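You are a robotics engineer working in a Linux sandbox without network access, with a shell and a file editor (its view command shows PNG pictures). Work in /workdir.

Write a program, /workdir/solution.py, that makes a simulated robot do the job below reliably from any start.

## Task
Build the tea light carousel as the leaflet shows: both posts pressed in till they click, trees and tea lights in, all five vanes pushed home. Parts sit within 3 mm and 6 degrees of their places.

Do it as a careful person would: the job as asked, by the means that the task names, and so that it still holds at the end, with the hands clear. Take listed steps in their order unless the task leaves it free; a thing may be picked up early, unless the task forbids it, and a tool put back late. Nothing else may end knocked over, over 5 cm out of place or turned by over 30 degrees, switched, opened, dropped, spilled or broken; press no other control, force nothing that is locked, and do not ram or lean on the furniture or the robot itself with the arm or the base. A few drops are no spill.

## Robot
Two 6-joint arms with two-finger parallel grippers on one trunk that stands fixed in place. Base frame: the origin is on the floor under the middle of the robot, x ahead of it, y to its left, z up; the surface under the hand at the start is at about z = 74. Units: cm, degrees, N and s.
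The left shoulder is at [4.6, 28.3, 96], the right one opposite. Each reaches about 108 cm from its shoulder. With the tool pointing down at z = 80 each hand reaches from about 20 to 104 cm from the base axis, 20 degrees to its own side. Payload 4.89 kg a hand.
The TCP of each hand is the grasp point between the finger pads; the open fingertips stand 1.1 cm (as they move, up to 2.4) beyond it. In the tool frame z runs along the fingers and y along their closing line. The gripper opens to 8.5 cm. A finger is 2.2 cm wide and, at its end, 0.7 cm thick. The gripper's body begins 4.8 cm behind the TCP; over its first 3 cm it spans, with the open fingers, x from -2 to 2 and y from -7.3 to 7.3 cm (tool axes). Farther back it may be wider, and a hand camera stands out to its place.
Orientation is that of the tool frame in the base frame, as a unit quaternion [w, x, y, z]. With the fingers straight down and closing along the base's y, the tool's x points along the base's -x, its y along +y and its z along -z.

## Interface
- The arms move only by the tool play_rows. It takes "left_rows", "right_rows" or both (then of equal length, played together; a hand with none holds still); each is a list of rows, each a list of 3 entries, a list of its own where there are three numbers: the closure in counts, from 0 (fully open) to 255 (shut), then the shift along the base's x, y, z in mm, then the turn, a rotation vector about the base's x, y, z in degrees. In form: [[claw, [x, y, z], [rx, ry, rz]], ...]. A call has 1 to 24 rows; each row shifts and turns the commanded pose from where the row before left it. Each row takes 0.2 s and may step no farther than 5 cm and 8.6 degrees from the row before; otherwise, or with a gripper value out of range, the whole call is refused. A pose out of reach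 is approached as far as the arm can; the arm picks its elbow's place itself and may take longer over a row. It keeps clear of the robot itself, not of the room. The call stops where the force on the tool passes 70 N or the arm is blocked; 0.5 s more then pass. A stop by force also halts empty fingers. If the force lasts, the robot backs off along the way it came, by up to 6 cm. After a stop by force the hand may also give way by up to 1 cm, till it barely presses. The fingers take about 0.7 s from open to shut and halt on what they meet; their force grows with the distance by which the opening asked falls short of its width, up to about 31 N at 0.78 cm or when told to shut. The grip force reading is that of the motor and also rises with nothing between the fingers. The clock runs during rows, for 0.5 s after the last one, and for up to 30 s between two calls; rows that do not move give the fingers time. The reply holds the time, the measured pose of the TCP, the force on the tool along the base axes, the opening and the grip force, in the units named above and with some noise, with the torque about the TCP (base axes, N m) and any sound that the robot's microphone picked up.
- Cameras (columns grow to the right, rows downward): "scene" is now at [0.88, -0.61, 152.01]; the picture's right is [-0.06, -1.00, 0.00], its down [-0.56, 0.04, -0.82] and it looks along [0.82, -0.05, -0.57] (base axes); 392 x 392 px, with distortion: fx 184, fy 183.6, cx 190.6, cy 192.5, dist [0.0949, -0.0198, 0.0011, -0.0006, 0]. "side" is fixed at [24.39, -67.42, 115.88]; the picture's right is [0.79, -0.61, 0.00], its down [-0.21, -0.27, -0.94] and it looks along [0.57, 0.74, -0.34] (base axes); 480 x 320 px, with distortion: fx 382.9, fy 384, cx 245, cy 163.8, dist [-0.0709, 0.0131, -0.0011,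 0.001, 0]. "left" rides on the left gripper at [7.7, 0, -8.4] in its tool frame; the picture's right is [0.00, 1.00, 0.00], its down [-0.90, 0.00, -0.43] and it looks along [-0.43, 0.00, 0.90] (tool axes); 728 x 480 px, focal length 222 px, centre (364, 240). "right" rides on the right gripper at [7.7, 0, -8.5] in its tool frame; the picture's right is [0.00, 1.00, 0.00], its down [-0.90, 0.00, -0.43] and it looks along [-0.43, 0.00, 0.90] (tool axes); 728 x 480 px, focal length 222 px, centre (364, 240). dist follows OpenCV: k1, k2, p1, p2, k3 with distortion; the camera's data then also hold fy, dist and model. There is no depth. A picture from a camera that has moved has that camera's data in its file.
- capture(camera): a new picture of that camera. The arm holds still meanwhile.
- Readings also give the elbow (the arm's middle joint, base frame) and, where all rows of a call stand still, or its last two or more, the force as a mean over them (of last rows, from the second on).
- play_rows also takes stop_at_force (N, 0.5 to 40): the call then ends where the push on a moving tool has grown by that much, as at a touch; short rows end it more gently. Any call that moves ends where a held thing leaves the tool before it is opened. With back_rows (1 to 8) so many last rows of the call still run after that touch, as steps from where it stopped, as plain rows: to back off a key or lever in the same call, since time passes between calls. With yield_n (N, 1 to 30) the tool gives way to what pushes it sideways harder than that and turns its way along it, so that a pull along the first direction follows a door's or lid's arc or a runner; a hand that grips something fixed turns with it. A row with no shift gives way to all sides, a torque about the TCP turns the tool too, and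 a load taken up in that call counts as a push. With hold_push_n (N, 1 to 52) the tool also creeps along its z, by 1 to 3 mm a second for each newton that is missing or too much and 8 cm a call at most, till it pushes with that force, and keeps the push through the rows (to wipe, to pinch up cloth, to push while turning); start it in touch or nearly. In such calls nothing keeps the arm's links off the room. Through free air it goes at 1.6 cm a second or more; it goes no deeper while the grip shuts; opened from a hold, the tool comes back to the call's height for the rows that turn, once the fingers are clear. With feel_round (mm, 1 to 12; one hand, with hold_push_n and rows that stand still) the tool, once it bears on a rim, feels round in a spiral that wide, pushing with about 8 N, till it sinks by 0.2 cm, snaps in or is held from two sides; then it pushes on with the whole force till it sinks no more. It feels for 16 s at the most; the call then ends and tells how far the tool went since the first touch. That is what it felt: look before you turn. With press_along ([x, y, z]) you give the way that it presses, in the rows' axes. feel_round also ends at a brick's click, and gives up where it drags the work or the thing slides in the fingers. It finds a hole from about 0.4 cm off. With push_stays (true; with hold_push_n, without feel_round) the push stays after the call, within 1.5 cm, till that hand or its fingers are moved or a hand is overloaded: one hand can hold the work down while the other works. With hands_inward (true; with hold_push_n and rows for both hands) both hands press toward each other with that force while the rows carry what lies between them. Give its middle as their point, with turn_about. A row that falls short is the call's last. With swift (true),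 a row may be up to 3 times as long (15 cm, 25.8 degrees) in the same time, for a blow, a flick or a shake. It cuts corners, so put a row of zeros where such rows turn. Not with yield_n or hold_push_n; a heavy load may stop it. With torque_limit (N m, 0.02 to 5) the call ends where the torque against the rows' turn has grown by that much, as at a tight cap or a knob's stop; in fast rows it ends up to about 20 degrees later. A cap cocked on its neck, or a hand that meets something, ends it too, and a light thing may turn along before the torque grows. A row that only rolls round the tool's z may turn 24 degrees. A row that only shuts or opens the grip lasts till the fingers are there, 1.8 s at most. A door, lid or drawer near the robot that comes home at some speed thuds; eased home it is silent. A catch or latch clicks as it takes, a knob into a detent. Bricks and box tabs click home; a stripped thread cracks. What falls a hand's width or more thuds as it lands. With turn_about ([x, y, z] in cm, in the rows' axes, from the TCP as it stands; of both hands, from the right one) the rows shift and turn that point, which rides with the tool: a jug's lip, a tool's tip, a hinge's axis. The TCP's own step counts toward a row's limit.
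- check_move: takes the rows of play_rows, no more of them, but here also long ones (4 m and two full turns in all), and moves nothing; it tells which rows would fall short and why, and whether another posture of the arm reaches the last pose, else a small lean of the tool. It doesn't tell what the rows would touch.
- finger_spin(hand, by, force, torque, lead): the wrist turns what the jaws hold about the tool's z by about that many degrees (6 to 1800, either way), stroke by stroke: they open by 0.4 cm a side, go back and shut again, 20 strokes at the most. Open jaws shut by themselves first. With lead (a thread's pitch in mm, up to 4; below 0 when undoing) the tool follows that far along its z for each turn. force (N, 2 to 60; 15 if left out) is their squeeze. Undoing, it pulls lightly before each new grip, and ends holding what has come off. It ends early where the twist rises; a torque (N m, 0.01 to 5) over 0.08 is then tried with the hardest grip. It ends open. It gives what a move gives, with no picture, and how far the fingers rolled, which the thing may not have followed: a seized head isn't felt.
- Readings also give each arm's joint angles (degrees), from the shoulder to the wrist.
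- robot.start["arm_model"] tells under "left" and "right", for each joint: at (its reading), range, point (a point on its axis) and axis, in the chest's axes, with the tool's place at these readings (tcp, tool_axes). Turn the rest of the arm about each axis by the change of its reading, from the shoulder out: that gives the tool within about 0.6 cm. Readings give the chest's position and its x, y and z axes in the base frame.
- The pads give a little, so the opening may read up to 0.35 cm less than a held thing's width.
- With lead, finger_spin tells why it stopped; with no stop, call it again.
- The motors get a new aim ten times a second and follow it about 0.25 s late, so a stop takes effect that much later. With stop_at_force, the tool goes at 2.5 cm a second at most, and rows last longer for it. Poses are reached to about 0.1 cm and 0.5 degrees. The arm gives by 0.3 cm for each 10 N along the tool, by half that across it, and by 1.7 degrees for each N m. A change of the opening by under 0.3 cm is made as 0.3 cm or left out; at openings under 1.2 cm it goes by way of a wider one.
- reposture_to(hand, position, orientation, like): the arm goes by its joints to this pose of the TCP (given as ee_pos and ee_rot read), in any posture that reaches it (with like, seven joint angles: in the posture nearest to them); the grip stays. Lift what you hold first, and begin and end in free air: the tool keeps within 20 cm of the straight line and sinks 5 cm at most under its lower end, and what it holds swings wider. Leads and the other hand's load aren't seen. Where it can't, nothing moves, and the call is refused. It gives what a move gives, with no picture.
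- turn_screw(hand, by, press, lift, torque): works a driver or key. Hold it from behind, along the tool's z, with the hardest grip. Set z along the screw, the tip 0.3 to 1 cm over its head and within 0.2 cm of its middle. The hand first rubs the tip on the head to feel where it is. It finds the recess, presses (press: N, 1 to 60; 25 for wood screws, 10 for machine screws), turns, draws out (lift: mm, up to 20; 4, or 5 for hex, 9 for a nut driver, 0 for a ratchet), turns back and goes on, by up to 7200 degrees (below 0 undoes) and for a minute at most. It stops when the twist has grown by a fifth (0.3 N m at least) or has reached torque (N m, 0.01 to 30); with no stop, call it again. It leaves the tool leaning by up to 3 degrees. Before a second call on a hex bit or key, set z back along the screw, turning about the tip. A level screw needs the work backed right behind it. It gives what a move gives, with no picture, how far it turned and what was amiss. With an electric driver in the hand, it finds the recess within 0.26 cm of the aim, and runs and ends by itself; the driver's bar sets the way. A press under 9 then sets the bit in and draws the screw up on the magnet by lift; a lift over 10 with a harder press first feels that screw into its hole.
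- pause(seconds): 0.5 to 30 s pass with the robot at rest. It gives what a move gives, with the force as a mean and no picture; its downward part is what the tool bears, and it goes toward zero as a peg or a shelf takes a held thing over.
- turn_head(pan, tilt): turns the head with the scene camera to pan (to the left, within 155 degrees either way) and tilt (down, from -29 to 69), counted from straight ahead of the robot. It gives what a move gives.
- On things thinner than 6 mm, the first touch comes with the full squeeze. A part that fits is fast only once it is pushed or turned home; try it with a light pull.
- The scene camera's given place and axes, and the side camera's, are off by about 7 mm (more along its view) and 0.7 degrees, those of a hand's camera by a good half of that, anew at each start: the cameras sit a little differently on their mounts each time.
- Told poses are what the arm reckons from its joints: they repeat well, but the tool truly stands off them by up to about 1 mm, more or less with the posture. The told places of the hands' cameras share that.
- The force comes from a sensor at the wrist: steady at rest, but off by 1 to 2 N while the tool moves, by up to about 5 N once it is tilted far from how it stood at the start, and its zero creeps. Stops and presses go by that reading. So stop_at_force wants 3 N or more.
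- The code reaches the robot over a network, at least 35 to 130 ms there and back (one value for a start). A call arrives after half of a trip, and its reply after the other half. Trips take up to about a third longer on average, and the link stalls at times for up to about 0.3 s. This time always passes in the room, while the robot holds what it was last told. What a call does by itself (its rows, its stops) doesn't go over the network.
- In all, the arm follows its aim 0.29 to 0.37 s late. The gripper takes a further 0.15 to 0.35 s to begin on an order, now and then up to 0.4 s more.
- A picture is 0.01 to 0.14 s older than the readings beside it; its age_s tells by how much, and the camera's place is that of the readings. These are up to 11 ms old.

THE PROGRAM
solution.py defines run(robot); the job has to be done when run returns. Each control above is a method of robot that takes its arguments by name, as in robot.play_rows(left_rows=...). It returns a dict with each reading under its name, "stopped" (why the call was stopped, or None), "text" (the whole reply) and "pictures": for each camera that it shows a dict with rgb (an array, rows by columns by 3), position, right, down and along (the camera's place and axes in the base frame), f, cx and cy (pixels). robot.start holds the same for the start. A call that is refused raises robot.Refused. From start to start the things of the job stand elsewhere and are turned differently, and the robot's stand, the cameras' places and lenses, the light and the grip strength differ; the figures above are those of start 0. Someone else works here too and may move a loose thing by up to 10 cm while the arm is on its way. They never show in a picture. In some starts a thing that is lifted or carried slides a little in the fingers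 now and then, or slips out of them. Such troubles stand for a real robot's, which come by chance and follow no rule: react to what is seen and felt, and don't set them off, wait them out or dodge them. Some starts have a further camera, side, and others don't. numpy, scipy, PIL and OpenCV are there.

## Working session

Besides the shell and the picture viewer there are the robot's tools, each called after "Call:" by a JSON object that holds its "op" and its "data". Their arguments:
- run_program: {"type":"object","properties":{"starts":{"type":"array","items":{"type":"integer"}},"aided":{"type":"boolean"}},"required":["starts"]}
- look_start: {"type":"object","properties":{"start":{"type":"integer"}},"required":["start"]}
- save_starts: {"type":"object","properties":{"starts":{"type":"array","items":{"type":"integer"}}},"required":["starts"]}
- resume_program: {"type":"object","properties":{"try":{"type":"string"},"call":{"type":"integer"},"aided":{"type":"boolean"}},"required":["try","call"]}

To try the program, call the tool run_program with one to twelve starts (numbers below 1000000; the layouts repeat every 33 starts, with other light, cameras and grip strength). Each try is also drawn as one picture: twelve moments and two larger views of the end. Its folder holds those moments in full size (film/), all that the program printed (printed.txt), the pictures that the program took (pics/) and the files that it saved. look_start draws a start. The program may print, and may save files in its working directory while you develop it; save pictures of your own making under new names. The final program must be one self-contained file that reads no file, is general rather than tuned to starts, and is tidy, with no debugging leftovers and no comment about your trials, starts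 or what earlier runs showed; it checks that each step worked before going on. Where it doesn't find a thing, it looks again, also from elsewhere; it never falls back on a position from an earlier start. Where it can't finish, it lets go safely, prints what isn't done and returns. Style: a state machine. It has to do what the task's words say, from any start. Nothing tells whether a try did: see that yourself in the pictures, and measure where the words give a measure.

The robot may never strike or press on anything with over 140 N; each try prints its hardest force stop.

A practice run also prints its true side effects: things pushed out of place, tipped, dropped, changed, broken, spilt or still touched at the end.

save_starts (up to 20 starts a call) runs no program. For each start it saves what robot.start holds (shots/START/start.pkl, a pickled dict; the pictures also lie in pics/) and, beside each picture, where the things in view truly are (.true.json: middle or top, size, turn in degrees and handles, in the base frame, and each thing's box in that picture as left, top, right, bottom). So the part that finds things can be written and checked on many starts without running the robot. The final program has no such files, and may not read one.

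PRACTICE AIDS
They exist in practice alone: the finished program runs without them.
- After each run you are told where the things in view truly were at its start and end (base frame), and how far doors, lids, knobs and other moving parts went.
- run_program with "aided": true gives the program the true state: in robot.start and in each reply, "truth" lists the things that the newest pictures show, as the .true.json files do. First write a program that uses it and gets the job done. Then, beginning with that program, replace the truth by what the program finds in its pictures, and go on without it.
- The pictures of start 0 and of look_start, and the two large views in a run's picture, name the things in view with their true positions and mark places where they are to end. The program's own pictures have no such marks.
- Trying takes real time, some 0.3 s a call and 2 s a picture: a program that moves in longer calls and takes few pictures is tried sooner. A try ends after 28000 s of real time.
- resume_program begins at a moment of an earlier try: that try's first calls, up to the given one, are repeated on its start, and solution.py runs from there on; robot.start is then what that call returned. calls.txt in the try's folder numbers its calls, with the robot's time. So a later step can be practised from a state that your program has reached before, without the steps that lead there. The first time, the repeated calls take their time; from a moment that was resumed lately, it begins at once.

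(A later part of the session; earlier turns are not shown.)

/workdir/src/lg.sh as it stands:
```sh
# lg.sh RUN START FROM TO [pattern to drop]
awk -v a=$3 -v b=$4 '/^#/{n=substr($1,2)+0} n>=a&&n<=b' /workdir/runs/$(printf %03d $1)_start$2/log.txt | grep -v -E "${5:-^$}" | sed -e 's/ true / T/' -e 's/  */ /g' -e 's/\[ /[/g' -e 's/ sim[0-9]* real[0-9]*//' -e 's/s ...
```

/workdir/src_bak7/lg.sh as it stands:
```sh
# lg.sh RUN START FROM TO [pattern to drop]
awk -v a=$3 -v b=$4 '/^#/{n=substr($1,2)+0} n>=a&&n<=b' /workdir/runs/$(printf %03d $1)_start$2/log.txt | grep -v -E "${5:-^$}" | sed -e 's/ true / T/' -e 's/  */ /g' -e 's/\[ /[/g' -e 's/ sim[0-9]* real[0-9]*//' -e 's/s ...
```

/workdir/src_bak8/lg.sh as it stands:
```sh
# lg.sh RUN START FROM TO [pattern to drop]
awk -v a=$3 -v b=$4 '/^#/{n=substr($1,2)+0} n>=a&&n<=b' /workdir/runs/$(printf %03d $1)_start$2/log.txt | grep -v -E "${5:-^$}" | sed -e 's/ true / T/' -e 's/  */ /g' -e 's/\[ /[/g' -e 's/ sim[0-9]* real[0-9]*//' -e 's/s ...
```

```bash
cd /workdir/src; bash lg.sh 52 30 500 845 'XXXX' 165 | sed -e 's/ w [0-9.]* $//' | awk '/^ T#/{printf "%s;", $0; t=1; next} {if(t){print ""}; t=0; print}' | grep -v "best base"
```

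```text
#501 FIND  f171 settle vane v[503, 506] s0.87 [89.67 -17.45 75.74] t1.5 y0 d[0.1 -0.02 -0.19] r0.6 T[89.7 -17.5 75.7] t0 y0.0
#506 PICK  f172 fit vane v[508] s0.87 [89.62 -17.45 75.81] t1.2 y0 d[-0.05 0.01 0.07] r0.5 T[89.7 -17.5 75.7] t0 y0.0
 f173 fit vane v[503, 506, 508] s0.87 [89.66 -17.45 75.74] t1.4 y0 d[-0.01 0. 0. ] r0.1 T[89.7 -17.5 75.7] t0 y0.0
 f174 fit vane v[512] s0.77 [89.62 -17.43 78.26] t1.3 y0 d[0.03 -0.02 0.04] r0.3 T[89.7 -17.5 78.2] t1 y0.0
#512 TRANSPORT #513 ALIGN  f175 fit vane v[515] s0.76 [87.43 -6.25 94.09] t33.0 y-59 d[0. -0.06 0.01] r0.4 T[87.5 -6.3 94.1] t32 y-59.0
 f176 best hub v[515] s0.69 [83.53 0.26 93.44] t5.7 y157 d[-0.03 -0.06 -0. ] r0.0 T[83.7 0.2 93.4] t6 y84.0
 target [86.8 -7.19 95.72] way [0.5 -0.86 0.09]
#515 FIND_SLOT  #516 r 5 [86.92, -7.41, 95.82] [-0.38, -0.1, -0.21]
 T#517 d-0.18 z0.02 s0.02 F(-0.1 0.1 -0.4); T#518 d-0.03 z0.08 s-0.01 F(-0.4 0.1 -0.3); T#519 d0.10 z0.11 s-0.06 F(0.7 0.6 -0.2); T#520 d0.18 z0.08 s-0.02 F(2.4 0.5 0.0);
#520 WITHDRAW  #521 r 11 [87.32, -7.98, 95.81] [-0.49, -0.11, -0.29]
 !!! MISS vane
#521 ALIGN  f177 fit vane v[523] s0.76 [87.32 -6.26 94.14] t32.5 y-59 d[0. -0.06 0.01] r0.3 T[87.4 -6.3 94.1] t32 y-59.0
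 f178 best hub v[523] s0.69 [83.54 0.3 93.44] t5.7 y157 d[-0.02 -0.02 0.01] r0.1 T[83.6 0.2 93.4] t6 y84.0
 target [86.81 -7.15 95.73] way [0.51 -0.86 0.09]
#523 FIND_SLOT  #524 r 6 [87.21, -7.41, 95.91] [-0.18, -0.15, -0.72]
 T#525 d-0.12 z0.67 s-0.17 F(-0.0 -0.3 0.1); T#526 d-0.06 z0.65 s-0.10 F(-0.3 -0.4 -0.2); T#527 d0.11 z0.69 s-0.08 F(1.4 -0.3 -0.0); T#528 d0.09 z0.55 s-0.06 F(1.4 0.1 0.6); T#529 d0.06 z0.51 s-0.05 F(0.9 -0.0 0.5); T#530 d0.17 z0.56 s-0.09 F(2.4 -0.3 1.1); T#531 d0.13 z0.46 s-0.02 F(2.4 -0.2 0.9); T#532 d0.12 z0.36 s-0.04 F(2.2 0.1 0.9); T#533 d0.10 z0.35 s-0.04 F(1.2 -0.0 0.6); T#534 d0.16 z0.39 s-0.08 F(2.2 -0.1 0.7); T#535 d0.18 z0.32 s-0.06 F(3.0 -0.2 1.5); T#536 d0.13 z0.21 s-0.06 F(2.0 -0.1 1.1); T#537 d0.10 z0.16 s-0.05 F(1.5 -0.0 1.0); T#538 d0.12 z0.11 s-0.08 F(1.5 -0.0 1.2); T#539 d0.10 z0.06 s-0.07 F(1.4 0.2 1.0); T#540 d0.07 z0.01 s-0.11 F(1.8 0.0 0.7); T#541 d0.07 z-0.08 s-0.09 F(1.7 0.1 1.1); T#542 d0.09 z-0.16 s-0.14 F(1.8 0.2 0.8); T#543 d0.07 z-0.17 s-0.08 F(1.5 -0.2 1.0); T#544 d0.11 z-0.24 s-0.12 F(2.1 0.1 0.9); T#545 d0.10 z-0.30 s-0.09 F(0.9 -0.0 0.6); T#546 d0.15 z-0.30 s-0.06 F(1.6 -0.4 0.5); T#547 d0.20 z-0.37 s-0.13 F(3.4 -0.5 1.4); T#548 d0.15 z-0.37 s-0.08 F(2.8 -0.3 1.0); T#549 d0.13 z-0.53 s-0.13 F(2.2 -0.4 0.8);
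#549 WITHDRAW  #550 r 10 [87.0, -8.07, 95.58] [-0.32, 0.36, -0.07]
 !!! MISS vane
#550 ALIGN  f179 fit vane v[552] s0.81 [87.14 -6.42 93.8 ] t33.5 y-62 d[0.01 -0.06 0.01] r0.3 T[87.2 -6.5 93.8] t33 y-62.0
 SLIP 0.36 3.5 [87.14 -6.42 93.8 ] t33.5 T[87.2 -6.5 93.8] t33 y-62.0
 f180 best hub v[552] s0.53 [83.52 0.32 93.44] t5.7 y157 d[-0.04 -0. 0. ] r0.1 T[83.6 0.2 93.4] t5 y83.0
 target [86.78 -7.13 95.72] way [0.51 -0.86 0.09]
#552 FIND_SLOT  #553 r 6 [87.18, -7.3, 95.96] [-0.39, -0.11, -0.71]
 T#554 d-0.15 z0.48 s0.15 F(0.3 -0.1 0.2); T#555 d-0.01 z0.42 s0.12 F(0.1 0.0 0.5); T#556 d0.11 z0.42 s0.13 F(1.4 0.1 0.8); T#557 d0.09 z0.36 s0.16 F(1.4 0.2 0.5); T#558 d0.08 z0.39 s0.08 F(1.4 0.5 0.7); T#559 d0.06 z0.32 s0.13 F(1.2 0.3 0.4); T#560 d0.10 z0.23 s0.13 F(1.7 0.4 0.6); T#561 d0.07 z0.12 s0.16 F(1.9 -0.3 0.8); T#562 d0.08 z0.10 s0.07 F(1.6 0.1 0.9); T#563 d0.06 z0.08 s0.14 F(0.8 -0.1 0.8); T#564 d0.12 z0.06 s0.16 F(2.3 -0.0 0.8); T#565 d0.11 z0.00 s0.08 F(2.2 0.6 1.2); T#566 d0.09 z-0.03 s0.09 F(1.5 0.8 0.5); T#567 d0.12 z-0.18 s0.04 F(-0.1 0.0 0.0); T#568 d0.18 z-0.18 s0.10 F(-0.5 -0.2 0.0); T#569 d0.36 z-0.14 s0.06 F(-0.2 -0.3 0.4);
#569 EASE_IN  T#570 d0.51 z-0.13 s0.17 F(-0.2 -0.1 0.2)
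 T#571 d0.65 z-0.09 s0.11 F(-0.3 0.4 0.2); T#572 d0.73 z-0.22 s0.17 F(0.4 -0.0 0.4); T#573 d0.85 z-0.17 s0.12 F(1.0 -0.3 0.4); T#574 d1.03 z-0.14 s0.11 F(0.7 -0.1 1.0); T#575 d1.09 z-0.11 s0.16 F(0.8 -0.1 1.0); T#576 d1.17 z-0.13 s0.14 F(2.3 -0.2 1.8); T#577 d1.26 z-0.03 s0.10 F(-0.3 -0.2 0.4); T#578 d1.35 z-0.01 s0.16 F(0.0 -0.3 0.9); T#579 d1.41 z-0.01 s0.10 F(2.1 0.2 1.0);
#579 TURN_HUB  #580 r 24 [80.18, -5.76, 95.11] [-0.2, 0.5, -0.1]
 #581 r 7 [78.77, -4.58, 95.09] [-0.06, 0.42, -0.18]
 #582 r 3 [78.84, -4.49, 95.1] [-0.09, 0.07, -0.26]
 #583 r 3 [78.95, -4.42, 95.08] [-0.09, 0.08, -0.36]
 #584 r 3 [78.91, -4.34, 95.08] [-0.25, -0.53, -0.3]
 #585 r 3 [79.02, -4.29, 95.09] [-1.1, -1.34, 0.12]
 #586 r 4 [78.87, -4.49, 95.14] [-0.3, 0.0, -0.5]
 f182 best hub+4 v[591, 593] s0.67 [83.76 0.36 93.47] t5.9 y86 d[-0.06 0.26 -0.18] r5.9 T[83.8 0.3 93.4] t5 y14.0
 f183 best hub v[591, 593] s0.53 [83.77 0.38 93.45] t4.8 y87 d[0.01 0.02 -0.02] r1.1 T[83.8 0.3 93.4] t5 y14.0
 f184 fit vane v[591, 593] s0.81 [80.3 -3.7 93.52] t34.0 y-131 d[-0.01 0.02 0.05] r1.0 T[80.4 -3.8 93.5] t34 y-131.0
 f185 settle vane v[591, 593] s0.81 [80.3 -3.7 93.51] t33.9 y-131 d[-0.02 0.02 0.05] r1.1 T[80.4 -3.8 93.5] t34 y-131.0
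 f187 best hub+4 v[595, 597] s0.71 [83.79 0.39 93.41] t5.9 y87 d[-0.07 -0.02 0.07] r1.2 T[83.8 0.3 93.4] t5 y14.0
 f188 best hub v[595, 597] s0.57 [83.78 0.37 93.45] t5.6 y86 d[-0. -0.02 0.04] r0.8 T[83.8 0.3 93.4] t5 y14.0
 f189 best vane v[595, 597] s0.79 [84.22 5.77 92.69] t27.8 y85 d[0.01 0.08 -0.11] r1.2 T[84.3 5.7 92.6] t29 y85.0
 f190 best vane v[595, 597] s0.80 [78.78 2.4 92.84] t34.5 y158 d[-0.06 0.03 -0.02] r0.7 T[78.8 2.3 92.8] t35 y157.0
 f191 best vane v[595, 597] s0.80 [80.32 -3.72 93.54] t34.2 y-131 d[0. 0. 0.08] r1.2 T[80.4 -3.8 93.5] t34 y-131.0
 f192 best vane v[595, 597] s0.73 [89.18 1.67 93.2 ] t24.7 y13 d[0.18 0.04 -0.17] r2.5 T[89.2 1.5 93.1] t25 y12.0
 f193 fit hub v[595, 597] s0.57 [83.78 0.37 93.45] t5.6 y86 d[-0. -0. 0.] r0.0 T[83.8 0.3 93.4] t5 y14.0
 f194 best vane v[595, 597] s0.79 [84.22 5.77 92.69] t27.8 y85 d[0.01 0.09 -0.11] r1.2 T[84.3 5.7 92.6] t29 y85.0
 f195 best vane v[595, 597] s0.80 [78.78 2.4 92.84] t34.5 y158 d[-0.06 0.03 -0.02] r0.7 T[78.8 2.3 92.8] t35 y157.0
 f196 best vane v[595, 597] s0.80 [80.32 -3.72 93.54] t34.2 y-131 d[0. 0. 0.08] r1.2 T[80.4 -3.8 93.5] t34 y-131.0
 f197 best vane v[595, 597] s0.73 [89.18 1.67 93.2 ] t24.7 y13 d[0.18 0.04 -0.17] r2.5 T[89.2 1.5 93.1] t25 y12.0
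 f198 fit hub v[595, 597] s0.57 [83.78 0.37 93.45] t5.6 y86 d[-0. 0. 0.] r0.0 T[83.8 0.3 93.4] t5 y14.0
#597 CHOOSE  plan right vane [89.63 -24.4 75.87] -> [84.46 -0.69 93.58] cost 0.8 pitch 6
 f200 best hub+4 v[599, 601] s0.72 [83.75 0.36 93.46] t5.4 y87 d[0.02 0.02 -0.03] r0.3 T[83.8 0.3 93.4] t5 y14.0
 f201 best hub v[599, 601] s0.60 [83.75 0.36 93.44] t5.1 y86 d[-0. 0. -0.02] r0.5 T[83.8 0.3 93.4] t5 y14.0
#601 FIND  f202 settle vane v[603, 605] s0.88 [89.65 -24.43 75.73] t1.4 y0 d[0.02 -0.03 -0.14] r1.4 T[89.7 -24.5 75.7] t0 y0.0
#605 PICK  f203 fit vane v[607] s0.86 [89.61 -24.43 75.81] t1.1 y0 d[-0.04 0. 0.08] r0.4 T[89.7 -24.5 75.7] t0 y0.0
 f204 fit vane v[603, 605, 607] s0.87 [89.65 -24.43 75.73] t1.4 y0 d[-0. 0. 0.] r0.1 T[89.7 -24.5 75.7] t0 y0.0
 f205 fit vane v[611] s0.72 [89.64 -24.42 78.23] t1.4 y1 d[0.04 -0.02 0.03] r0.3 T[89.7 -24.5 78.2] t1 y1.0
#611 TRANSPORT #612 ALIGN  f206 fit vane v[614] s0.77 [87.81 -5.99 94.06] t29.7 y-58 d[-0. -0.01 -0.02] r0.1 T[87.9 -6.1 94. ] t30 y-58.0
 f207 best hub v[614] s0.67 [83.74 0.35 93.44] t5.1 y86 d[-0.01 -0.01 -0. ] r0.0 T[83.8 0.3 93.4] t5 y14.0
 target [87.33 -6.89 95.74] way [0.54 -0.84 0.09]
#614 FIND_SLOT  #615 r 5 [87.44, -7.14, 95.73] [0.05, 0.21, -0.36]
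 T#616 d-0.15 z0.05 s0.00 F(0.1 -0.5 -0.2); T#617 d-0.03 z0.06 s-0.05 F(-0.0 -0.6 -0.1); T#618 d0.06 z0.06 s0.01 F(0.3 -0.8 0.2); T#619 d0.17 z0.08 s-0.02 F(1.6 -0.7 0.3);
#619 WITHDRAW  #620 r 11 [87.86, -7.64, 95.8] [-0.69, 0.13, -0.61]
 !!! MISS vane
#620 ALIGN  f208 fit vane v[622] s0.77 [87.77 -6.09 94.08] t29.4 y-57 d[-0. -0.01 -0.02] r0.1 T[87.9 -6.2 94. ] t29 y-58.0
 f209 best hub v[622] s0.71 [83.64 0.35 93.44] t5.1 y87 d[-0.11 -0.01 -0. ] r0.0 T[83.7 0.3 93.4] t5 y16.0
 target [87.23 -6.89 95.74] way [0.54 -0.84 0.09]
#622 FIND_SLOT  #623 r 6 [87.61, -7.17, 95.97] [-0.21, 0.34, -0.32]
 T#624 d-0.19 z0.60 s-0.05 F(0.2 -0.0 -0.3); T#625 d-0.06 z0.61 s-0.08 F(0.0 -0.0 -0.1); T#626 d0.07 z0.61 s-0.13 F(0.5 -0.6 0.2); T#627 d0.18 z0.65 s-0.14 F(2.1 -0.8 0.2); T#628 d0.19 z0.65 s-0.14 F(2.4 -0.8 0.3);
 #629 r 3 [87.33, -6.83, 95.87] [0.15, -1.55, -0.24] w 3.6 heard: thud, thud
 T#629 d0.14 z0.55 s-0.12 F(1.8 -0.7 -0.1); T#630 d0.12 z0.51 s-0.12 F(0.9 -0.3 0.1); T#631 d0.18 z0.49 s-0.16 F(2.3 -0.3 0.3); T#632 d0.15 z0.47 s-0.11 F(1.7 -0.6 -0.1); T#633 d0.21 z0.39 s-0.13 F(2.4 -0.3 0.3); T#634 d0.15 z0.30 s-0.13 F(1.8 -0.4 0.5); T#635 d0.12 z0.26 s-0.12 F(1.1 -0.1 0.6); T#636 d0.21 z0.30 s-0.16 F(2.4 0.0 0.4); T#637 d0.22 z0.22 s-0.12 F(3.0 -0.7 0.5); T#638 d0.18 z0.20 s-0.09 F(2.0 -1.3 0.5); T#639 d0.17 z0.08 s-0.12 F(2.0 -0.6 0.5); T#640 d0.16 z0.08 s-0.13 F(1.6 -0.6 0.4); T#641 d0.15 z0.00 s-0.12 F(0.2 -0.7 0.3); T#642 d0.29 z0.01 s-0.17 F(0.5 -0.7 0.2); T#643 d0.44 z0.02 s-0.19 F(0.3 -0.5 -0.0);
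#643 EASE_IN  T#644 d0.53 z-0.00 s-0.13 F(0.2 -0.4 -0.0)
 T#645 d0.64 z0.02 s-0.15 F(-0.1 -0.2 -0.0); T#646 d0.80 z0.04 s-0.20 F(-0.0 -0.3 -0.4); T#647 d0.87 z0.04 s-0.12 F(-0.1 -0.3 -0.6); T#648 d0.97 z-0.02 s-0.18 F(1.5 -0.2 0.6); T#649 d1.13 z-0.03 s-0.19 F(0.1 -0.1 0.6); T#650 d1.19 z-0.00 s-0.14 F(0.8 -0.5 0.8); T#651 d1.34 z0.01 s-0.16 F(0.3 -0.2 0.5); T#652 d1.49 z0.01 s-0.16 F(1.4 0.2 1.3); T#653 d1.49 z0.05 s-0.15 F(0.5 0.2 0.2); T#654 d1.56 z0.06 s-0.14 F(1.1 0.1 0.2); T#655 d1.70 z0.11 s-0.10 F(3.4 -0.2 0.5);
#655 TURN_HUB  #656 r 20 [90.01, -2.92, 95.03] [-0.54, 0.12, -0.16]
 #657 r 3 [89.91, -2.9, 95.04] [-0.5, 0.12, -0.41]
 #658 r 3 [89.82, -2.91, 95.05] [-0.01, -0.01, -0.35]
 #659 r 3 [89.73, -2.82, 95.08] [1.0, -0.27, 0.31]
 #660 r 3 [89.9, -2.91, 95.11] [-0.9, 0.0, -0.2]
 f211 best hub+5 v[665, 667] s0.50 [83.95 0.01 93.44] t3.4 y124 d[0.09 -0.12 0. ] r3.6 T[84. 0. 93.4] t5 y53.0
 f212 fit vane v[665, 667] s0.78 [88.97 -1.76 92.82] t30.6 y-20 d[0.01 0.09 -0.12] r2.8 T[89. -1.8 92.8] t30 y-20.0
 f213 settle vane v[665, 667] s0.78 [88.98 -1.79 92.86] t30.0 y-19 d[0.01 0.07 -0.07] r4.3 T[89. -1.8 92.8] t30 y-20.0
#667 CHOOSE  plan right vane [88.96 -1.86 92.93] -> [85.15 -0.42 93.37] cost 0.8 pitch 6
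 f215 best turntable+2 v[669, 671] s0.78 [83.91 0.09 78.59] t0.5 y94 d[0.05 0.01 -0.04] r1.0 T[83.9 0. 78.6] t0 y-86.0
 f216 fit tree v[669, 671] s0.84 [84.1 -2.77 80.59] t1.0 y94 d[-0.02 0.03 0.01] r0.5 T[84.1 -2.8 80.5] t0 y-165.0
 f217 fit tree v[669, 671] s0.84 [83.67 2.96 80.58] t0.9 y94 d[-0. -0.02 0.01] r0.4 T[83.7 2.9 80.5] t0 y-151.0
 f218 fit light v[669, 671] s0.62 [76.84 0.21 78.14] t0.1 y0 d[-0.11 0.12 -0. ] r0.0 T[77. 0.1 77.7] t0 y89.0
 f219 fit light v[669, 671] s0.68 [90.84 0.1 78.16] t0.1 y0 d[0.09 -0.07 -0. ] r0.0 T[90.7 0. 77.7] t0 y142.0
 f221 best hub+5 v[673, 676] s0.45 [83.94 0.09 93.45] t4.4 y125 d[-0. 0.07 0.09] r1.4 T[84. 0. 93.4] t5 y53.0
 f222 best vane v[673, 676] s0.17 [80.35 5.79 93.98] t30.7 y120 d[-0.58 1.26 0.4 ] r5.4 T[83.4 7.5 89.3] t10 y87.0
 f223 best vane v[673, 676] s0.19 [78.92 -1.48 93.44] t26.5 y-163 d[0.14 -0.08 -0.15] r2.2 T[83.8 -5.4 93.1] t26 y-93.0
 f224 best vane v[673, 676] s0.73 [83.73 -5.3 93.16] t25.4 y-93 d[-0.01 -0.04 0.03] r0.9 T[83.8 -5.4 93.1] t26 y-93.0
 f225 best vane v[673, 676] s0.74 [88.98 -1.72 92.85] t32.0 y-20 d[0.02 -0. 0.01] r1.5 T[89. -1.8 92.8] t30 y-20.0
 f226 best vane v[673, 676] s0.85 [87.56 4.71 92.83] t34.1 y51 d[0.35 0.38 -0.29] r2.8 T[87.7 4.6 92.8] t35 y50.0
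 f227 fit hub v[673, 676] s0.47 [83.88 0.1 93.45] t4.4 y125 d[-0.06 0.01 0. ] r0.0 T[84. 0. 93.4] t5 y53.0
 f228 best vane v[673, 676] s0.17 [80.34 5.78 93.99] t30.7 y120 d[-0.53 1.25 0.41] r5.4 T[83.4 7.5 89.3] t10 y87.0
 f229 best vane v[673, 676] s0.18 [78.91 -1.5 93.43] t26.5 y-163 d[0.18 -0.11 -0.16] r2.5 T[83.8 -5.4 93.1] t26 y-93.0
 f230 best vane v[673, 676] s0.73 [83.73 -5.31 93.17] t25.5 y-92 d[0.04 -0.05 0.04] r0.9 T[83.8 -5.4 93.1] t26 y-93.0
 f231 best vane v[673, 676] s0.74 [88.97 -1.72 92.85] t32.0 y-20 d[0.08 -0.01 0.01] r1.5 T[89. -1.8 92.8] t30 y-20.0
 f232 best vane v[673, 676] s0.85 [87.56 4.71 92.83] t34.1 y50 d[0.4 0.37 -0.29] r2.8 T[87.7 4.6 92.8] t35 y50.0
 f233 fit hub v[673, 676] s0.48 [83.88 0.1 93.45] t4.4 y125 d[-0. 0. -0.] r0.0 T[84. 0. 93.4] t5 y53.0
 f235 best hub+5 v[678, 680] s0.48 [83.95 0.09 93.41] t5.0 y125 d[0.1 -0.03 -0.04] r0.6 T[84. 0. 93.4] t5 y53.0
 f236 fit vane v[678, 680] s0.25 [81. 4.73 93.67] t34.0 y122 d[0.04 0.19 0.09] r1.9 T[83.4 7.5 89.3] t10 y87.0
 f237 settle vane v[678, 680] s0.24 [80.69 5.85 94.17] t17.3 y111 d[0.26 0.07 0.18] r19.5 T[83.4 7.5 89.3] t10 y87.0
 f239 best hub+5 v[682, 684] s0.47 [83.94 0.15 93.44] t4.7 y125 d[-0.03 0.07 0.06] r0.3 T[84. 0. 93.4] t5 y53.0
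 f240 fit vane v[682, 684] s0.27 [81.08 4.51 93.14] t32.5 y123 d[0.12 -0.1 -0.44] r5.4 T[83.4 7.5 89.3] t10 y87.0
 f241 settle vane v[682, 684] s0.32 [80.31 5.7 93.53] t41.3 y105 d[-0.13 -0.16 -0.45] r74.4 T[83.4 7.5 89.3] t10 y87.0
 f243 best hub+4 v[686, 688] s0.52 [83.93 0.1 93.4 ] t4.4 y125 d[0.02 -0.08 -0.04] r0.6 T[84. 0. 93.4] t5 y53.0
 f244 best hub+4 v[686, 688] s0.47 [83.92 0.05 93.51] t3.5 y-165 d[-0. -0.05 0.11] r2.5 T[84. 0. 93.4] t5 y53.0
 f245 best hub v[686, 688] s0.54 [83.92 0.11 93.42] t4.0 y126 d[-0. 0.01 0.02] r0.6 T[84. 0. 93.4] t5 y53.0
 f246 fit vane v[686, 688] s0.16 [78.87 -1.63 93.44] t26.6 y-162 d[0.08 -0.21 -0.06] r2.3 T[83.8 -5.4 93.1] t26 y-93.0
 f247 settle vane v[686, 688] s0.22 [78.5 -1.65 93.91] t7.3 y-169 d[-0.46 -0.12 0.57] r20.2 T[83.8 -5.4 93.1] t26 y-93.0
 f249 best hub+4 v[690, 692] s0.53 [83.94 0.13 93.4 ] t4.2 y125 d[0.03 0.03 -0.01] r0.7 T[84. 0. 93.4] t5 y53.0
 f250 best hub+4 v[690, 692] s0.44 [83.93 0.12 93.46] t2.2 y-165 d[-0.01 -0.01 0.06] r3.3 T[84. 0. 93.4] t5 y53.0
 f251 best hub v[690, 692] s0.57 [83.93 0.13 93.43] t4.2 y125 d[-0.01 -0. 0.03] r0.9 T[84. 0. 93.4] t5 y53.0
 f252 fit vane v[690, 692] s0.20 [78.64 -1.28 93.81] t26.9 y-166 d[-0.14 0.09 0.24] r3.7 T[83.8 -5.4 93.1] t26 y-93.0
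 f253 settle vane v[690, 692] s0.30 [78.99 -1.19 94.17] t11.4 y178 d[0.03 0.29 0.75] r42.6 T[83.8 -5.4 93.1] t26 y-93.0
 f255 settle vane v[716, 718, 703, 705] s0.89 [69.68 4.23 75.89] t5.4 y51 d[-0. -0.04 0.74] r5.6 T[70. 4.3 75. ] t180 y52.0
 f256 settle vane v[718, 712, 705, 716] s0.73 [83.35 7.44 89.15] t10.2 y87 d[0.35 -0.17 -0.46] r6.2 T[83.4 7.5 89.3] t10 y87.0
#718 CHOOSE  plan left vane [88.97 -1.77 92.95] -> [84.64 1.08 93.48] cost 0.8 pitch 6
#718 PUSH_HOME  #719 l 2 [87.62, 0.37, 98.68] [1.07, -1.62, 0.86]
 #720 l 16 [92.3, 11.46, 93.18] [1.16, -2.06, 1.14]
 #721 l 8 [90.98, 9.61, 93.27] [1.12, -1.89, 0.9]
 #722 l 3 [90.87, 9.51, 93.24] [1.27, -1.75, 0.95]
 #723 l 3 [90.87, 9.52, 93.24] [1.32, -1.7, 0.87]
 #724 l 3 [90.76, 9.4, 93.27] [1.09, -1.64, 1.01]
 #725 l 3 [90.77, 9.4, 93.26] [1.1, -1.63, 1.01]
 #726 l 3 [90.7, 9.3, 93.26] [0.97, -1.64, 0.99]
 #727 l 3 [90.7, 9.3, 93.26] [0.89, -1.69, 0.98]
 #728 l 3 [90.58, 9.19, 93.26] [1.19, -1.68, 0.88]
 #729 l 3 [90.59, 9.09, 93.26] [1.1, -1.57, 0.91]
 #730 l 3 [90.48, 9.1, 93.26] [1.29, -1.71, 0.95]
 #731 l 3 [90.47, 9.0, 93.25] [1.36, -1.5, 1.37]
 #732 l 3 [90.42, 8.93, 93.23] [1.47, -1.05, 1.14]
 #733 l 3 [90.38, 8.92, 93.23] [1.81, -0.5, 1.14]
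 #734 l 9 [90.19, 9.14, 93.87] [1.36, -1.58, 1.09]
 #735 l 3 [90.1, 9.03, 93.89] [1.56, -1.14, 1.24]
 #736 l 3 [90.1, 9.04, 93.88] [1.59, -1.14, 1.2]
 #737 l 3 [90.01, 8.96, 93.88] [2.47, 0.16, 1.51]
 #738 l 9 [90.43, 9.48, 93.9] [0.9, -1.7, 1.1]
 #739 l 12 [92.29, 11.42, 97.1] [1.14, -1.38, 0.72]
 f258 best hub+3 v[741, 743] s0.67 [83.98 -0.28 93.38] t5.4 y124 d[0.02 -0.26 0.01] r1.6 T[83.9 -0.2 93.4] t5 y53.0
 f259 best hub v[741, 743] s0.53 [83.95 -0.25 93.29] t4.5 y124 d[-0.03 0.03 -0.09] r1.0 T[83.9 -0.2 93.4] t5 y53.0
 f260 best vane v[741, 743] s0.85 [83.66 -5.66 93.07] t25.7 y-94 d[-0.02 -0.06 0.06] r0.6 T[83.7 -5.6 93.1] t25 y-94.0
 f261 best vane v[741, 743] s0.75 [88.97 -2.16 92.65] t30.0 y-22 d[0.03 -0.03 -0.02] r1.3 T[88.9 -2.1 92.8] t30 y-21.0
 f262 best vane v[741, 743] s0.80 [87.56 4.25 92.76] t34.4 y51 d[0.28 0.31 -0.17] r1.1 T[87.5 4.3 92.9] t35 y51.0
 f263 fit hub v[741, 743] s0.53 [83.95 -0.25 93.29] t4.5 y124 d[0. 0. -0.] r0.0 T[83.9 -0.2 93.4] t5 y53.0
 f264 best vane v[741, 743] s0.85 [83.67 -5.66 93.06] t24.9 y-94 d[-0.02 -0.06 0.07] r1.1 T[83.7 -5.6 93.1] t25 y-94.0
 f265 best vane v[741, 743] s0.75 [88.97 -2.16 92.65] t30.0 y-22 d[0.03 -0.03 -0.02] r1.3 T[88.9 -2.1 92.8] t30 y-21.0
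 f266 best vane v[741, 743] s0.80 [87.56 4.25 92.76] t34.4 y51 d[0.28 0.31 -0.16] r1.1 T[87.5 4.3 92.9] t35 y51.0
 f267 fit hub v[741, 743] s0.53 [83.95 -0.25 93.28] t4.5 y124 d[0. -0. -0.] r0.0 T[83.9 -0.2 93.4] t5 y53.0
#743 CHOOSE  plan left vane [88.97 -2.16 92.65] -> [84.73 0.76 93.25] cost 0.8 pitch 6
#743 PUSH_HOME  #744 l 2 [75.09, -6.61, 99.85] [1.76, -1.46, 0.61]
 #745 l 20 [92.33, 11.02, 93.24] [1.07, -1.61, 1.0]
 #746 l 8 [90.94, 9.09, 93.33] [1.37, -1.63, 1.03]
 #747 l 3 [90.88, 9.02, 93.33] [0.88, -1.76, 0.93]
 #748 l 3 [90.88, 9.02, 93.33] [0.85, -1.73, 0.9]
 #749 l 3 [90.76, 8.91, 93.34] [1.26, -2.0, 0.98]
 #750 l 3 [90.67, 8.82, 93.34] [1.33, -1.68, 1.18]
 #751 l 3 [90.67, 8.82, 93.35] [1.4, -1.53, 1.27]
 #752 l 3 [90.56, 8.71, 93.33] [1.38, -1.53, 1.12]
 #753 l 3 [90.56, 8.71, 93.33] [1.37, -1.62, 1.06]
 #754 l 3 [90.51, 8.64, 93.35] [2.32, -0.3, 1.17]
 #755 l 9 [90.31, 8.83, 94.02] [1.02, -1.86, 0.7]
 #756 l 3 [90.31, 8.83, 94.02] [1.03, -1.9, 0.67]
 #757 l 3 [90.21, 8.73, 94.03] [1.51, -1.13, 0.73]
 #758 l 3 [90.14, 8.65, 94.04] [2.39, -0.02, 1.0]
 #759 l 9 [90.64, 9.17, 94.02] [1.0, -1.7, 0.8]
 #760 l 12 [92.34, 10.97, 97.3] [1.04, -1.68, 0.82]
 f269 best hub+3 v[762, 764] s0.70 [83.93 -0.26 93.35] t5.0 y125 d[-0.02 -0.01 0.1 ] r0.8 T[83.9 -0.2 93.4] t5 y53.0
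 f270 best hub v[762, 764] s0.53 [83.93 -0.25 93.31] t4.8 y125 d[-0. 0.01 -0.04] r0.4 T[83.9 -0.2 93.4] t5 y53.0
 f271 best vane v[762, 764] s0.85 [83.7 -5.65 93.07] t24.8 y-93 d[-0.02 -0.05 0.05] r1.1 T[83.7 -5.6 93.1] t25 y-93.0
 f272 best vane v[762, 764] s0.74 [88.97 -2.11 92.66] t30.1 y-21 d[0.04 -0.03 -0. ] r1.2 T[89. -2. 92.8] t30 y-21.0
 f273 best vane v[762, 764] s0.80 [87.37 4.2 92.88] t34.5 y52 d[0.16 0.22 -0.05] r0.3 T[87.4 4.3 93. ] t35 y52.0
 f274 fit hub v[762, 764] s0.53 [83.93 -0.25 93.31] t4.8 y125 d[0. 0. -0.] r0.0 T[83.9 -0.2 93.4] t5 y53.0
 f275 best vane v[762, 764] s0.85 [83.7 -5.65 93.07] t24.9 y-93 d[-0.02 -0.05 0.05] r1.1 T[83.7 -5.6 93.1] t25 y-93.0
 f276 best vane v[762, 764] s0.74 [88.97 -2.11 92.66] t30.1 y-21 d[0.04 -0.03 -0. ] r1.2 T[89. -2. 92.8] t30 y-21.0
 f277 best vane v[762, 764] s0.80 [87.37 4.19 92.88] t34.6 y52 d[0.15 0.21 -0.05] r0.2 T[87.4 4.3 93. ] t35 y52.0
 f278 fit hub v[762, 764] s0.53 [83.93 -0.25 93.31] t4.8 y125 d[0. -0. -0.] r0.0 T[83.9 -0.2 93.4] t5 y53.0
#764 CHOOSE  plan left vane [69.68 4.23 75.89] -> [82.72 -0.61 93.4 ] cost 1.5 pitch 6
 f280 best hub+3 v[766, 768] s0.66 [83.96 -0.24 93.31] t4.6 y125 d[0.02 0.04 -0.06] r0.4 T[83.9 -0.2 93.4] t5 y53.0
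 f281 best hub v[766, 768] s0.73 [83.94 -0.27 93.32] t5.1 y125 d[-0.02 -0.03 0.01] r0.6 T[83.9 -0.2 93.4] t5 y53.0
#768 FIND  f282 settle vane v[770, 772] s0.89 [69.97 4.28 74.99] t0.9 y51 d[0.3 0.05 -0.9 ] r4.8 T[70. 4.3 75. ] t180 y52.0
#772 PICK  f283 fit vane v[774] s0.89 [69.96 4.25 75.01] t0.5 y52 d[-0.01 -0.03 0.04] r0.6 T[70. 4.3 75. ] t180 y52.0
 f284 fit vane v[770, 772, 774] s0.89 [69.97 4.27 74.98] t0.7 y51 d[-0. -0.01 0.01] r0.7 T[70. 4.3 75. ] t180 y52.0
 f285 fit vane v[778] s0.88 [69.95 4.18 77.3 ] t0.6 y51 d[0.01 -0.02 0.03] r0.1 T[70. 4.3 77.4] t180 y51.0
#778 TRANSPORT #781 ALIGN  f286 fit vane v[783] s0.85 [76.54 -2.57 93.92] t28.0 y-163 d[-0. 0.02 0. ] r0.1 T[76.5 -2.5 94. ] t152 y-163.0
 f287 best hub v[783] s0.70 [83.96 -0.27 93.32] t5.1 y125 d[0.02 -0. -0. ] r0.0 T[83.9 -0.2 93.4] t5 y53.0
 target [75.67 -1.73 95.95] way [-0.95 -0.29 0.08]
#783 FIND_SLOT  #784 l 5 [75.4, -1.86, 95.95] [0.31, -1.45, 0.45]
 T#785 d-0.19 z0.10 s-0.05 F(0.5 0.1 -0.1); T#786 d-0.04 z0.01 s-0.04 F(0.2 0.3 -0.1); T#787 d0.05 z0.03 s-0.03 F(0.0 0.3 -0.1); T#788 d0.17 z0.03 s-0.02 F(0.3 0.3 -0.0); T#789 d0.38 z0.05 s-0.03 F(0.5 0.4 0.1); T#790 d0.45 z0.07 s-0.02 F(0.5 0.5 0.1); T#791 d0.56 z0.07 s-0.00 F(0.4 0.3 0.2); T#792 d0.74 z0.01 s-0.02 F(0.2 0.2 0.1);
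#792 EASE_IN  T#793 d0.84 z0.02 s-0.00 F(0.6 0.2 0.2)
 T#794 d0.97 z0.03 s-0.07 F(0.3 0.1 0.1); T#795 d1.06 z0.03 s-0.06 F(0.1 0.1 0.2); T#796 d1.26 z0.03 s-0.04 F(0.1 0.3 -0.0); T#797 d1.35 z0.04 s-0.05 F(-0.0 0.3 -0.2); T#798 d1.47 z0.05 s-0.11 F(0.1 0.4 -0.4); T#799 d1.60 z0.06 s-0.07 F(0.9 0.2 -0.3); T#800 d1.73 z0.00 s-0.12 F(2.6 -0.0 -0.1);
#800 TURN_HUB  #801 l 24 [80.76, -6.63, 95.26] [2.0, -1.5, 0.9]
 #802 l 16 [85.99, -7.06, 95.26] [2.27, -1.8, 0.44]
 #803 l 3 [86.01, -6.95, 95.25] [1.98, -1.96, 0.37]
 #804 l 3 [85.9, -6.86, 95.23] [2.13, -2.04, 0.38]
 #805 l 3 [85.9, -6.75, 95.22] [2.24, -1.8, 0.26]
 #806 l 3 [85.85, -6.63, 95.3] [2.5, -2.44, 0.67]
 #807 l 3 [85.75, -6.57, 95.26] [3.38, -3.73, 0.53]
 #808 l 5 [85.9, -6.93, 95.28] [1.9, -1.5, 0.8]
 f289 best hub+4 v[813, 815] s0.70 [83.93 0.24 93.25] t4.3 y-135 d[0.1 0.22 -0.02] r4.6 T[84. 0.3 93.4] t4 y154.0
 f290 best hub v[813, 815] s0.65 [83.93 0.22 93.28] t4.1 y-135 d[-0.01 -0.02 0.03] r0.2 T[84. 0.3 93.4] t4 y154.0
 f291 fit vane v[813, 815] s0.81 [86.34 -4.59 93.37] t26.9 y-64 d[0.02 -0.01 -0.01] r0.6 T[86.4 -4.5 93.5] t153 y-64.0
 f292 settle vane v[813, 815] s0.81 [86.34 -4.59 93.37] t26.8 y-64 d[0.02 -0.01 -0.01] r0.7 T[86.4 -4.5 93.5] t153 y-64.0
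 !!! SETBACK in CHECK 1
#815 CHOOSE  plan right vane [86.32 -4.58 93.38] -> [84.51 -0.91 93.35] cost 0.0 pitch 6
 f294 best hub+4 v[818, 820] s0.67 [83.84 0.35 93.4 ] t3.8 y-134 d[-0.03 0.04 -0. ] r0.4 T[84. 0.3 93.4] t4 y154.0
 f295 best hub v[818, 820] s0.63 [83.81 0.35 93.41] t3.7 y-134 d[-0.03 -0. 0.01] r0.4 T[84. 0.3 93.4] t4 y154.0
#820 PICK  f296 fit vane v[822] s0.84 [86.26 -4.47 93.52] t27.3 y-63 d[-0.01 -0.06 0.05] r0.4 T[86.4 -4.5 93.5] t153 y-64.0
 f297 fit vane v[822] s0.84 [86.26 -4.47 93.52] t27.3 y-63 d[-0.01 -0.06 0.05] r0.4 T[86.4 -4.5 93.5] t153 y-64.0
#824 TURN_HUB  #825 r 24 [90.67, -1.03, 94.99] [0.0, 0.1, 0.3]
 #826 r 6 [90.83, 0.4, 95.04] [-0.02, -0.19, 0.42]
 #827 r 3 [90.7, 0.4, 95.06] [0.01, -0.09, 0.66]
 #828 r 3 [90.58, 0.35, 95.01] [0.56, 0.08, 1.21]
 #829 r 3 [90.5, 0.36, 95.06] [1.67, 0.03, 0.56]
 #830 r 4 [90.77, 0.36, 95.03] [-0.4, -0.1, 0.9]
 f299 best hub+4 v[835, 837] s0.66 [83.5 0.34 93.39] t5.6 y-62 d[-0.25 0.24 -0.02] r5.6 T[83.6 0.3 93.4] t6 y-134.0
 f300 best hub v[835, 837] s0.66 [83.52 0.3 93.41] t5.2 y-61 d[0.02 -0.04 0.02] r0.6 T[83.6 0.3 93.4] t6 y-134.0
 f301 fit vane v[835, 837] s0.66 [88.81 1.24 93.59] t27.0 y9 d[0. 0.04 0.06] r1.6 T[88.9 1.2 93.5] t155 y10.0
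 f302 settle vane v[835, 837] s0.66 [88.8 1.23 93.6 ] t27.7 y9 d[-0. 0.03 0.07] r2.2 T[88.9 1.2 93.5] t155 y10.0
 !!! SETBACK in CHECK 2
#837 CHOOSE #838 FIND  f303 settle vane v[840, 842] s0.82 [83.33 7.66 89.12] t10.0 y87 d[-0.02 0.23 -0.03] r1.1 T[83.3 7.7 89.2] t10 y87.0
#842 SHOVE  !!! SETBACK in SHOVE 4
#842 RECOVER #842 SURVEY 
```

```bash
cd /workdir/src; cat t_rad.py; python3 t_rad.py 52 30; for s in 19 28 52; do echo S$s; python3 t_rad.py 52 $s | tail -22; done
```

```text
import pickle,sys,numpy as np
D=pickle.load(open('/workdir/runs/%03d_start%s/dbg.pkl'%(int(sys.argv[1]),sys.argv[2]),'rb'))
hi=int(sys.argv[3]) if len(sys.argv)>3 else 9999
seen=set();names={}
for f in D['fits']:
    n=max(v[0] for v in f['views'])
    if n in seen or n>hi or f['state'] in('FIND','PICK','IDENTIFY'): continue
    T=f['truth']; hub=[t for t in T if t['name'].endswith('hub')]
    if not hub or hub[0]['centre'][2]<90: continue
    seen.add(n); h=np.array(hub[0]['centre']); row={}
    for t in T:
        if 'vane' in t['name'] and t['centre'][2]>90:
            d=np.array(t['centre'])-h
            row[round(np.degrees(np.arctan2(d[1],d[0]))-hub[0]['yaw']+360+0)%360]=(np.linalg.norm(d),d[2])
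    print(n,f['state'][:5],'t%s'%hub[0]['tilt'],' '.join('%d:%.2f/%.1f'%(k,*row[k]) for k in sorted(row)))
345 ALIGN t0 
354 CHECK t0 
358 AIM t0 
372 ALIGN t0 1:7.75/-0.1
404 CHECK t4 1:5.34/-0.5
408 AIM t4 1:5.34/-0.5
421 ALIGN t4 1:5.34/-0.5 73:7.58/-0.1
451 CHECK t5 73:5.33/-0.3 359:5.42/-0.7
455 AIM t5 73:5.33/-0.3 359:5.42/-0.7
468 ALIGN t5 73:5.34/-0.4 144:7.67/0.3 359:5.42/-0.7
497 CHECK t6 71:5.46/-0.7 144:5.38/-0.1 359:5.57/-0.5
501 AIM t6 71:5.46/-0.7 144:5.38/-0.1 359:5.57/-0.5
515 ALIGN t6 71:5.46/-0.7 144:5.38/-0.1 216:7.56/0.7 359:5.47/-0.5
523 ALIGN t6 70:5.37/-0.7 144:5.25/-0.3 216:7.56/0.7 359:5.56/-0.4
552 ALIGN t5 70:5.40/-0.6 144:5.40/-0.5 215:7.62/0.4 359:5.56/-0.1
593 CHECK t5 71:5.48/-0.8 144:5.42/-0.6 216:5.33/0.1 359:5.54/-0.3
597 GAUGE t5 71:5.48/-0.8 144:5.42/-0.6 216:5.33/0.1 359:5.54/-0.3
601 AIM t5 71:5.48/-0.8 144:5.42/-0.6 216:5.33/0.1 359:5.54/-0.3
614 ALIGN t5 71:5.48/-0.8 144:5.42/-0.6 216:5.39/0.1 289:7.62/0.6 359:5.54/-0.3
622 ALIGN t5 70:5.56/-0.7 142:5.64/-0.6 214:5.33/0.0 287:7.76/0.6 359:5.58/-0.1
667 CHECK t5 215:5.41/-0.3 287:5.35/-0.6 358:5.93/-0.6
671 INSPE t5 215:5.41/-0.3 287:5.35/-0.6 358:5.93/-0.6
676 INSPE t5 215:5.41/-0.3 287:5.35/-0.6 358:5.93/-0.6
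680 INSPE t5 215:5.41/-0.3 287:5.35/-0.6 358:5.93/-0.6
684 INSPE t5 215:5.41/-0.3 287:5.35/-0.6 358:5.93/-0.6
688 INSPE t5 215:5.41/-0.3 287:5.35/-0.6 358:5.93/-0.6
692 INSPE t5 215:5.41/-0.3 287:5.35/-0.6 358:5.93/-0.6
743 GAUGE t5 215:5.41/-0.3 286:5.38/-0.6 358:5.78/-0.5
764 GAUGE t5 215:5.41/-0.3 288:5.44/-0.6 359:5.71/-0.4
768 AIM t5 215:5.41/-0.3 288:5.44/-0.6 359:5.71/-0.4
783 ALIGN t5 144:7.77/0.6 215:5.41/-0.3 288:5.44/-0.6 359:5.71/-0.4
815 CHECK t4 143:5.37/0.1 215:5.37/-0.3 287:5.39/-0.6 359:5.74/-0.4
820 AIM t4 143:5.37/0.1 215:5.37/-0.3 287:5.39/-0.6 359:5.74/-0.4
837 CHECK t6 0:5.74/-0.3 144:5.38/0.1 214:5.40/-0.5 287:5.55/-0.7
S19
441 CHECK t4 72:5.27/-0.5
445 AIM t4 72:5.27/-0.5
458 ALIGN t4 72:5.27/-0.5 145:7.74/-0.3
468 ALIGN t3 72:5.41/-0.4 145:7.88/-0.3
502 CHECK t6 70:5.38/-0.7 144:5.28/-0.4
506 GAUGE t6 70:5.38/-0.7 144:5.28/-0.4
510 AIM t6 70:5.38/-0.7 144:5.28/-0.4
523 ALIGN t6 70:5.38/-0.7 144:5.28/-0.4 217:7.58/0.4
553 CHECK t6 70:5.46/-0.5 143:5.38/-0.7 216:5.33/-0.1
557 AIM t6 70:5.46/-0.5 143:5.38/-0.7 216:5.33/-0.1
570 ALIGN t6 70:5.46/-0.5 143:5.38/-0.7 216:5.33/-0.1 289:7.81/0.5
579 ALIGN t6 70:5.44/-0.4 143:5.35/-0.8 216:5.41/-0.3 287:7.85/0.6
618 CHECK t5 70:5.49/-0.1 141:5.39/-0.6 214:5.36/-0.6 289:5.32/0.1
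622 GAUGE t5 70:5.49/-0.1 141:5.39/-0.6 214:5.36/-0.6 289:5.32/0.1
626 AIM t5 70:5.49/-0.1 141:5.39/-0.6 214:5.36/-0.6 289:5.32/0.1
639 ALIGN t5 0:7.77/0.5 70:5.49/-0.1 141:5.39/-0.6 214:5.36/-0.6 289:5.32/0.1
667 CHECK t0 69:5.56/-0.2 143:5.44/-0.2 214:5.35/-0.2 287:5.50/-0.2 359:5.47/-0.2
672 INSPE t0 69:5.56/-0.2 143:5.44/-0.2 214:5.35/-0.2 287:5.50/-0.2 359:5.47/-0.2
676 INSPE t0 69:5.56/-0.2 143:5.44/-0.2 214:5.35/-0.2 287:5.50/-0.2 359:5.47/-0.2
705 GAUGE t2 71:5.36/0.0 142:5.55/-0.2 215:5.46/-0.4 287:5.51/-0.3 359:5.41/-0.1
730 GAUGE t1 0:5.42/-0.3 71:5.47/-0.1 143:5.36/-0.1 214:5.38/-0.2 287:5.42/-0.4
759 GAUGE t1 0:5.48/-0.1 70:5.47/-0.3 143:5.35/-0.3 216:5.35/-0.2 289:5.32/0.0
S28
450 GAUGE t5 0:5.35/-0.5
454 AIM t5 0:5.35/-0.5
467 ALIGN t5 0:5.35/-0.5 73:7.52/-0.3
492 CHECK t5 72:5.43/-0.5 359:5.55/-0.6
496 AIM t5 72:5.43/-0.5 359:5.55/-0.6
509 ALIGN t5 72:5.43/-0.5 145:7.57/0.1 359:5.55/-0.6
518 ALIGN t5 71:5.48/-0.4 144:7.88/0.1 359:5.56/-0.7
550 CHECK t6 70:5.43/-0.7 144:5.34/-0.1 358:5.66/-0.7
554 GAUGE t6 70:5.43/-0.7 144:5.34/-0.1 358:5.66/-0.7
558 AIM t6 70:5.43/-0.7 144:5.34/-0.1 358:5.66/-0.7
571 ALIGN t6 70:5.43/-0.7 143:5.40/-0.1 217:7.58/0.7 358:5.65/-0.6
597 CHECK t6 70:5.66/-0.7 142:5.42/-0.6 215:5.26/0.0 358:5.77/-0.1
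601 AIM t6 70:5.66/-0.7 142:5.42/-0.6 215:5.26/0.0 358:5.77/-0.1
615 ALIGN t6 70:5.66/-0.7 142:5.42/-0.6 215:5.26/0.0 289:7.44/0.7 358:5.77/-0.1
641 CHECK t1 71:5.84/-0.4 142:5.74/-0.3 215:5.40/-0.1 287:5.41/-0.2 358:5.71/-0.4
645 INSPE t1 71:5.84/-0.4 142:5.74/-0.3 215:5.40/-0.1 287:5.41/-0.2 358:5.71/-0.4
649 INSPE t1 71:5.84/-0.4 142:5.74/-0.3 215:5.40/-0.1 287:5.41/-0.2 358:5.71/-0.4
674 GAUGE t1 70:5.72/-0.2 142:5.70/-0.2 215:5.41/-0.3 287:5.45/-0.3 358:5.73/-0.3
697 GAUGE t2 71:5.28/-0.1 144:5.63/-0.2 216:5.51/-0.3 287:5.45/-0.3 358:5.81/-0.3
722 GAUGE t1 0:5.52/-0.1 71:5.44/-0.1 142:5.68/-0.4 215:5.41/-0.3 288:5.44/-0.2
751 GAUGE t1 70:5.47/-0.2 142:5.29/-0.1 215:5.43/-0.2 287:5.44/-0.3 359:5.62/-0.4
780 GAUGE t2 0:5.42/0.0 70:5.39/-0.1 143:5.34/-0.3 215:5.44/-0.4 287:5.44/-0.2
S52
351 ALIGN t0 
360 CHECK t0 
364 AIM t0 
379 ALIGN t0 145:7.67/0.0
411 CHECK t4 144:5.27/-0.5
415 AIM t4 144:5.27/-0.5
428 ALIGN t4 144:5.27/-0.5 216:7.69/-0.2
459 CHECK t5 144:5.36/-0.6 217:5.34/-0.4
463 AIM t5 144:5.36/-0.6 217:5.34/-0.4
476 ALIGN t5 144:5.36/-0.6 217:5.34/-0.4 288:7.73/0.4
507 CHECK t6 141:5.38/-0.5 215:5.33/-0.7 289:5.32/-0.1
511 AIM t6 141:5.38/-0.5 215:5.33/-0.7 289:5.32/-0.1
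524 ALIGN t6 142:5.37/-0.5 215:5.33/-0.7 289:5.32/-0.1 359:7.82/0.7
553 CHECK t6 0:5.39/0.1 143:5.44/-0.2 215:5.37/-0.7 287:5.36/-0.6
557 AIM t6 0:5.39/0.1 143:5.44/-0.2 215:5.37/-0.7 287:5.36/-0.6
570 ALIGN t6 0:5.39/0.1 72:7.67/0.8 143:5.44/-0.2 215:5.37/-0.7 287:5.36/-0.6
578 ALIGN t6 69:7.73/0.8 143:5.42/-0.2 216:5.35/-0.7 288:5.44/-0.6 359:5.42/0.1
609 ALIGN t4 68:7.63/0.5 143:5.39/-0.1 215:5.43/-0.5 288:5.47/-0.5 359:5.40/0.0
647 CHECK t1 71:5.38/-0.1 142:5.36/-0.2 215:5.45/-0.3 287:5.48/-0.3 359:5.50/-0.2
651 INSPE t1 71:5.38/-0.1 142:5.36/-0.2 215:5.45/-0.3 287:5.48/-0.3 359:5.50/-0.2
655 INSPE t1 71:5.38/-0.1 142:5.36/-0.2 215:5.45/-0.3 287:5.48/-0.3 359:5.50/-0.2
```

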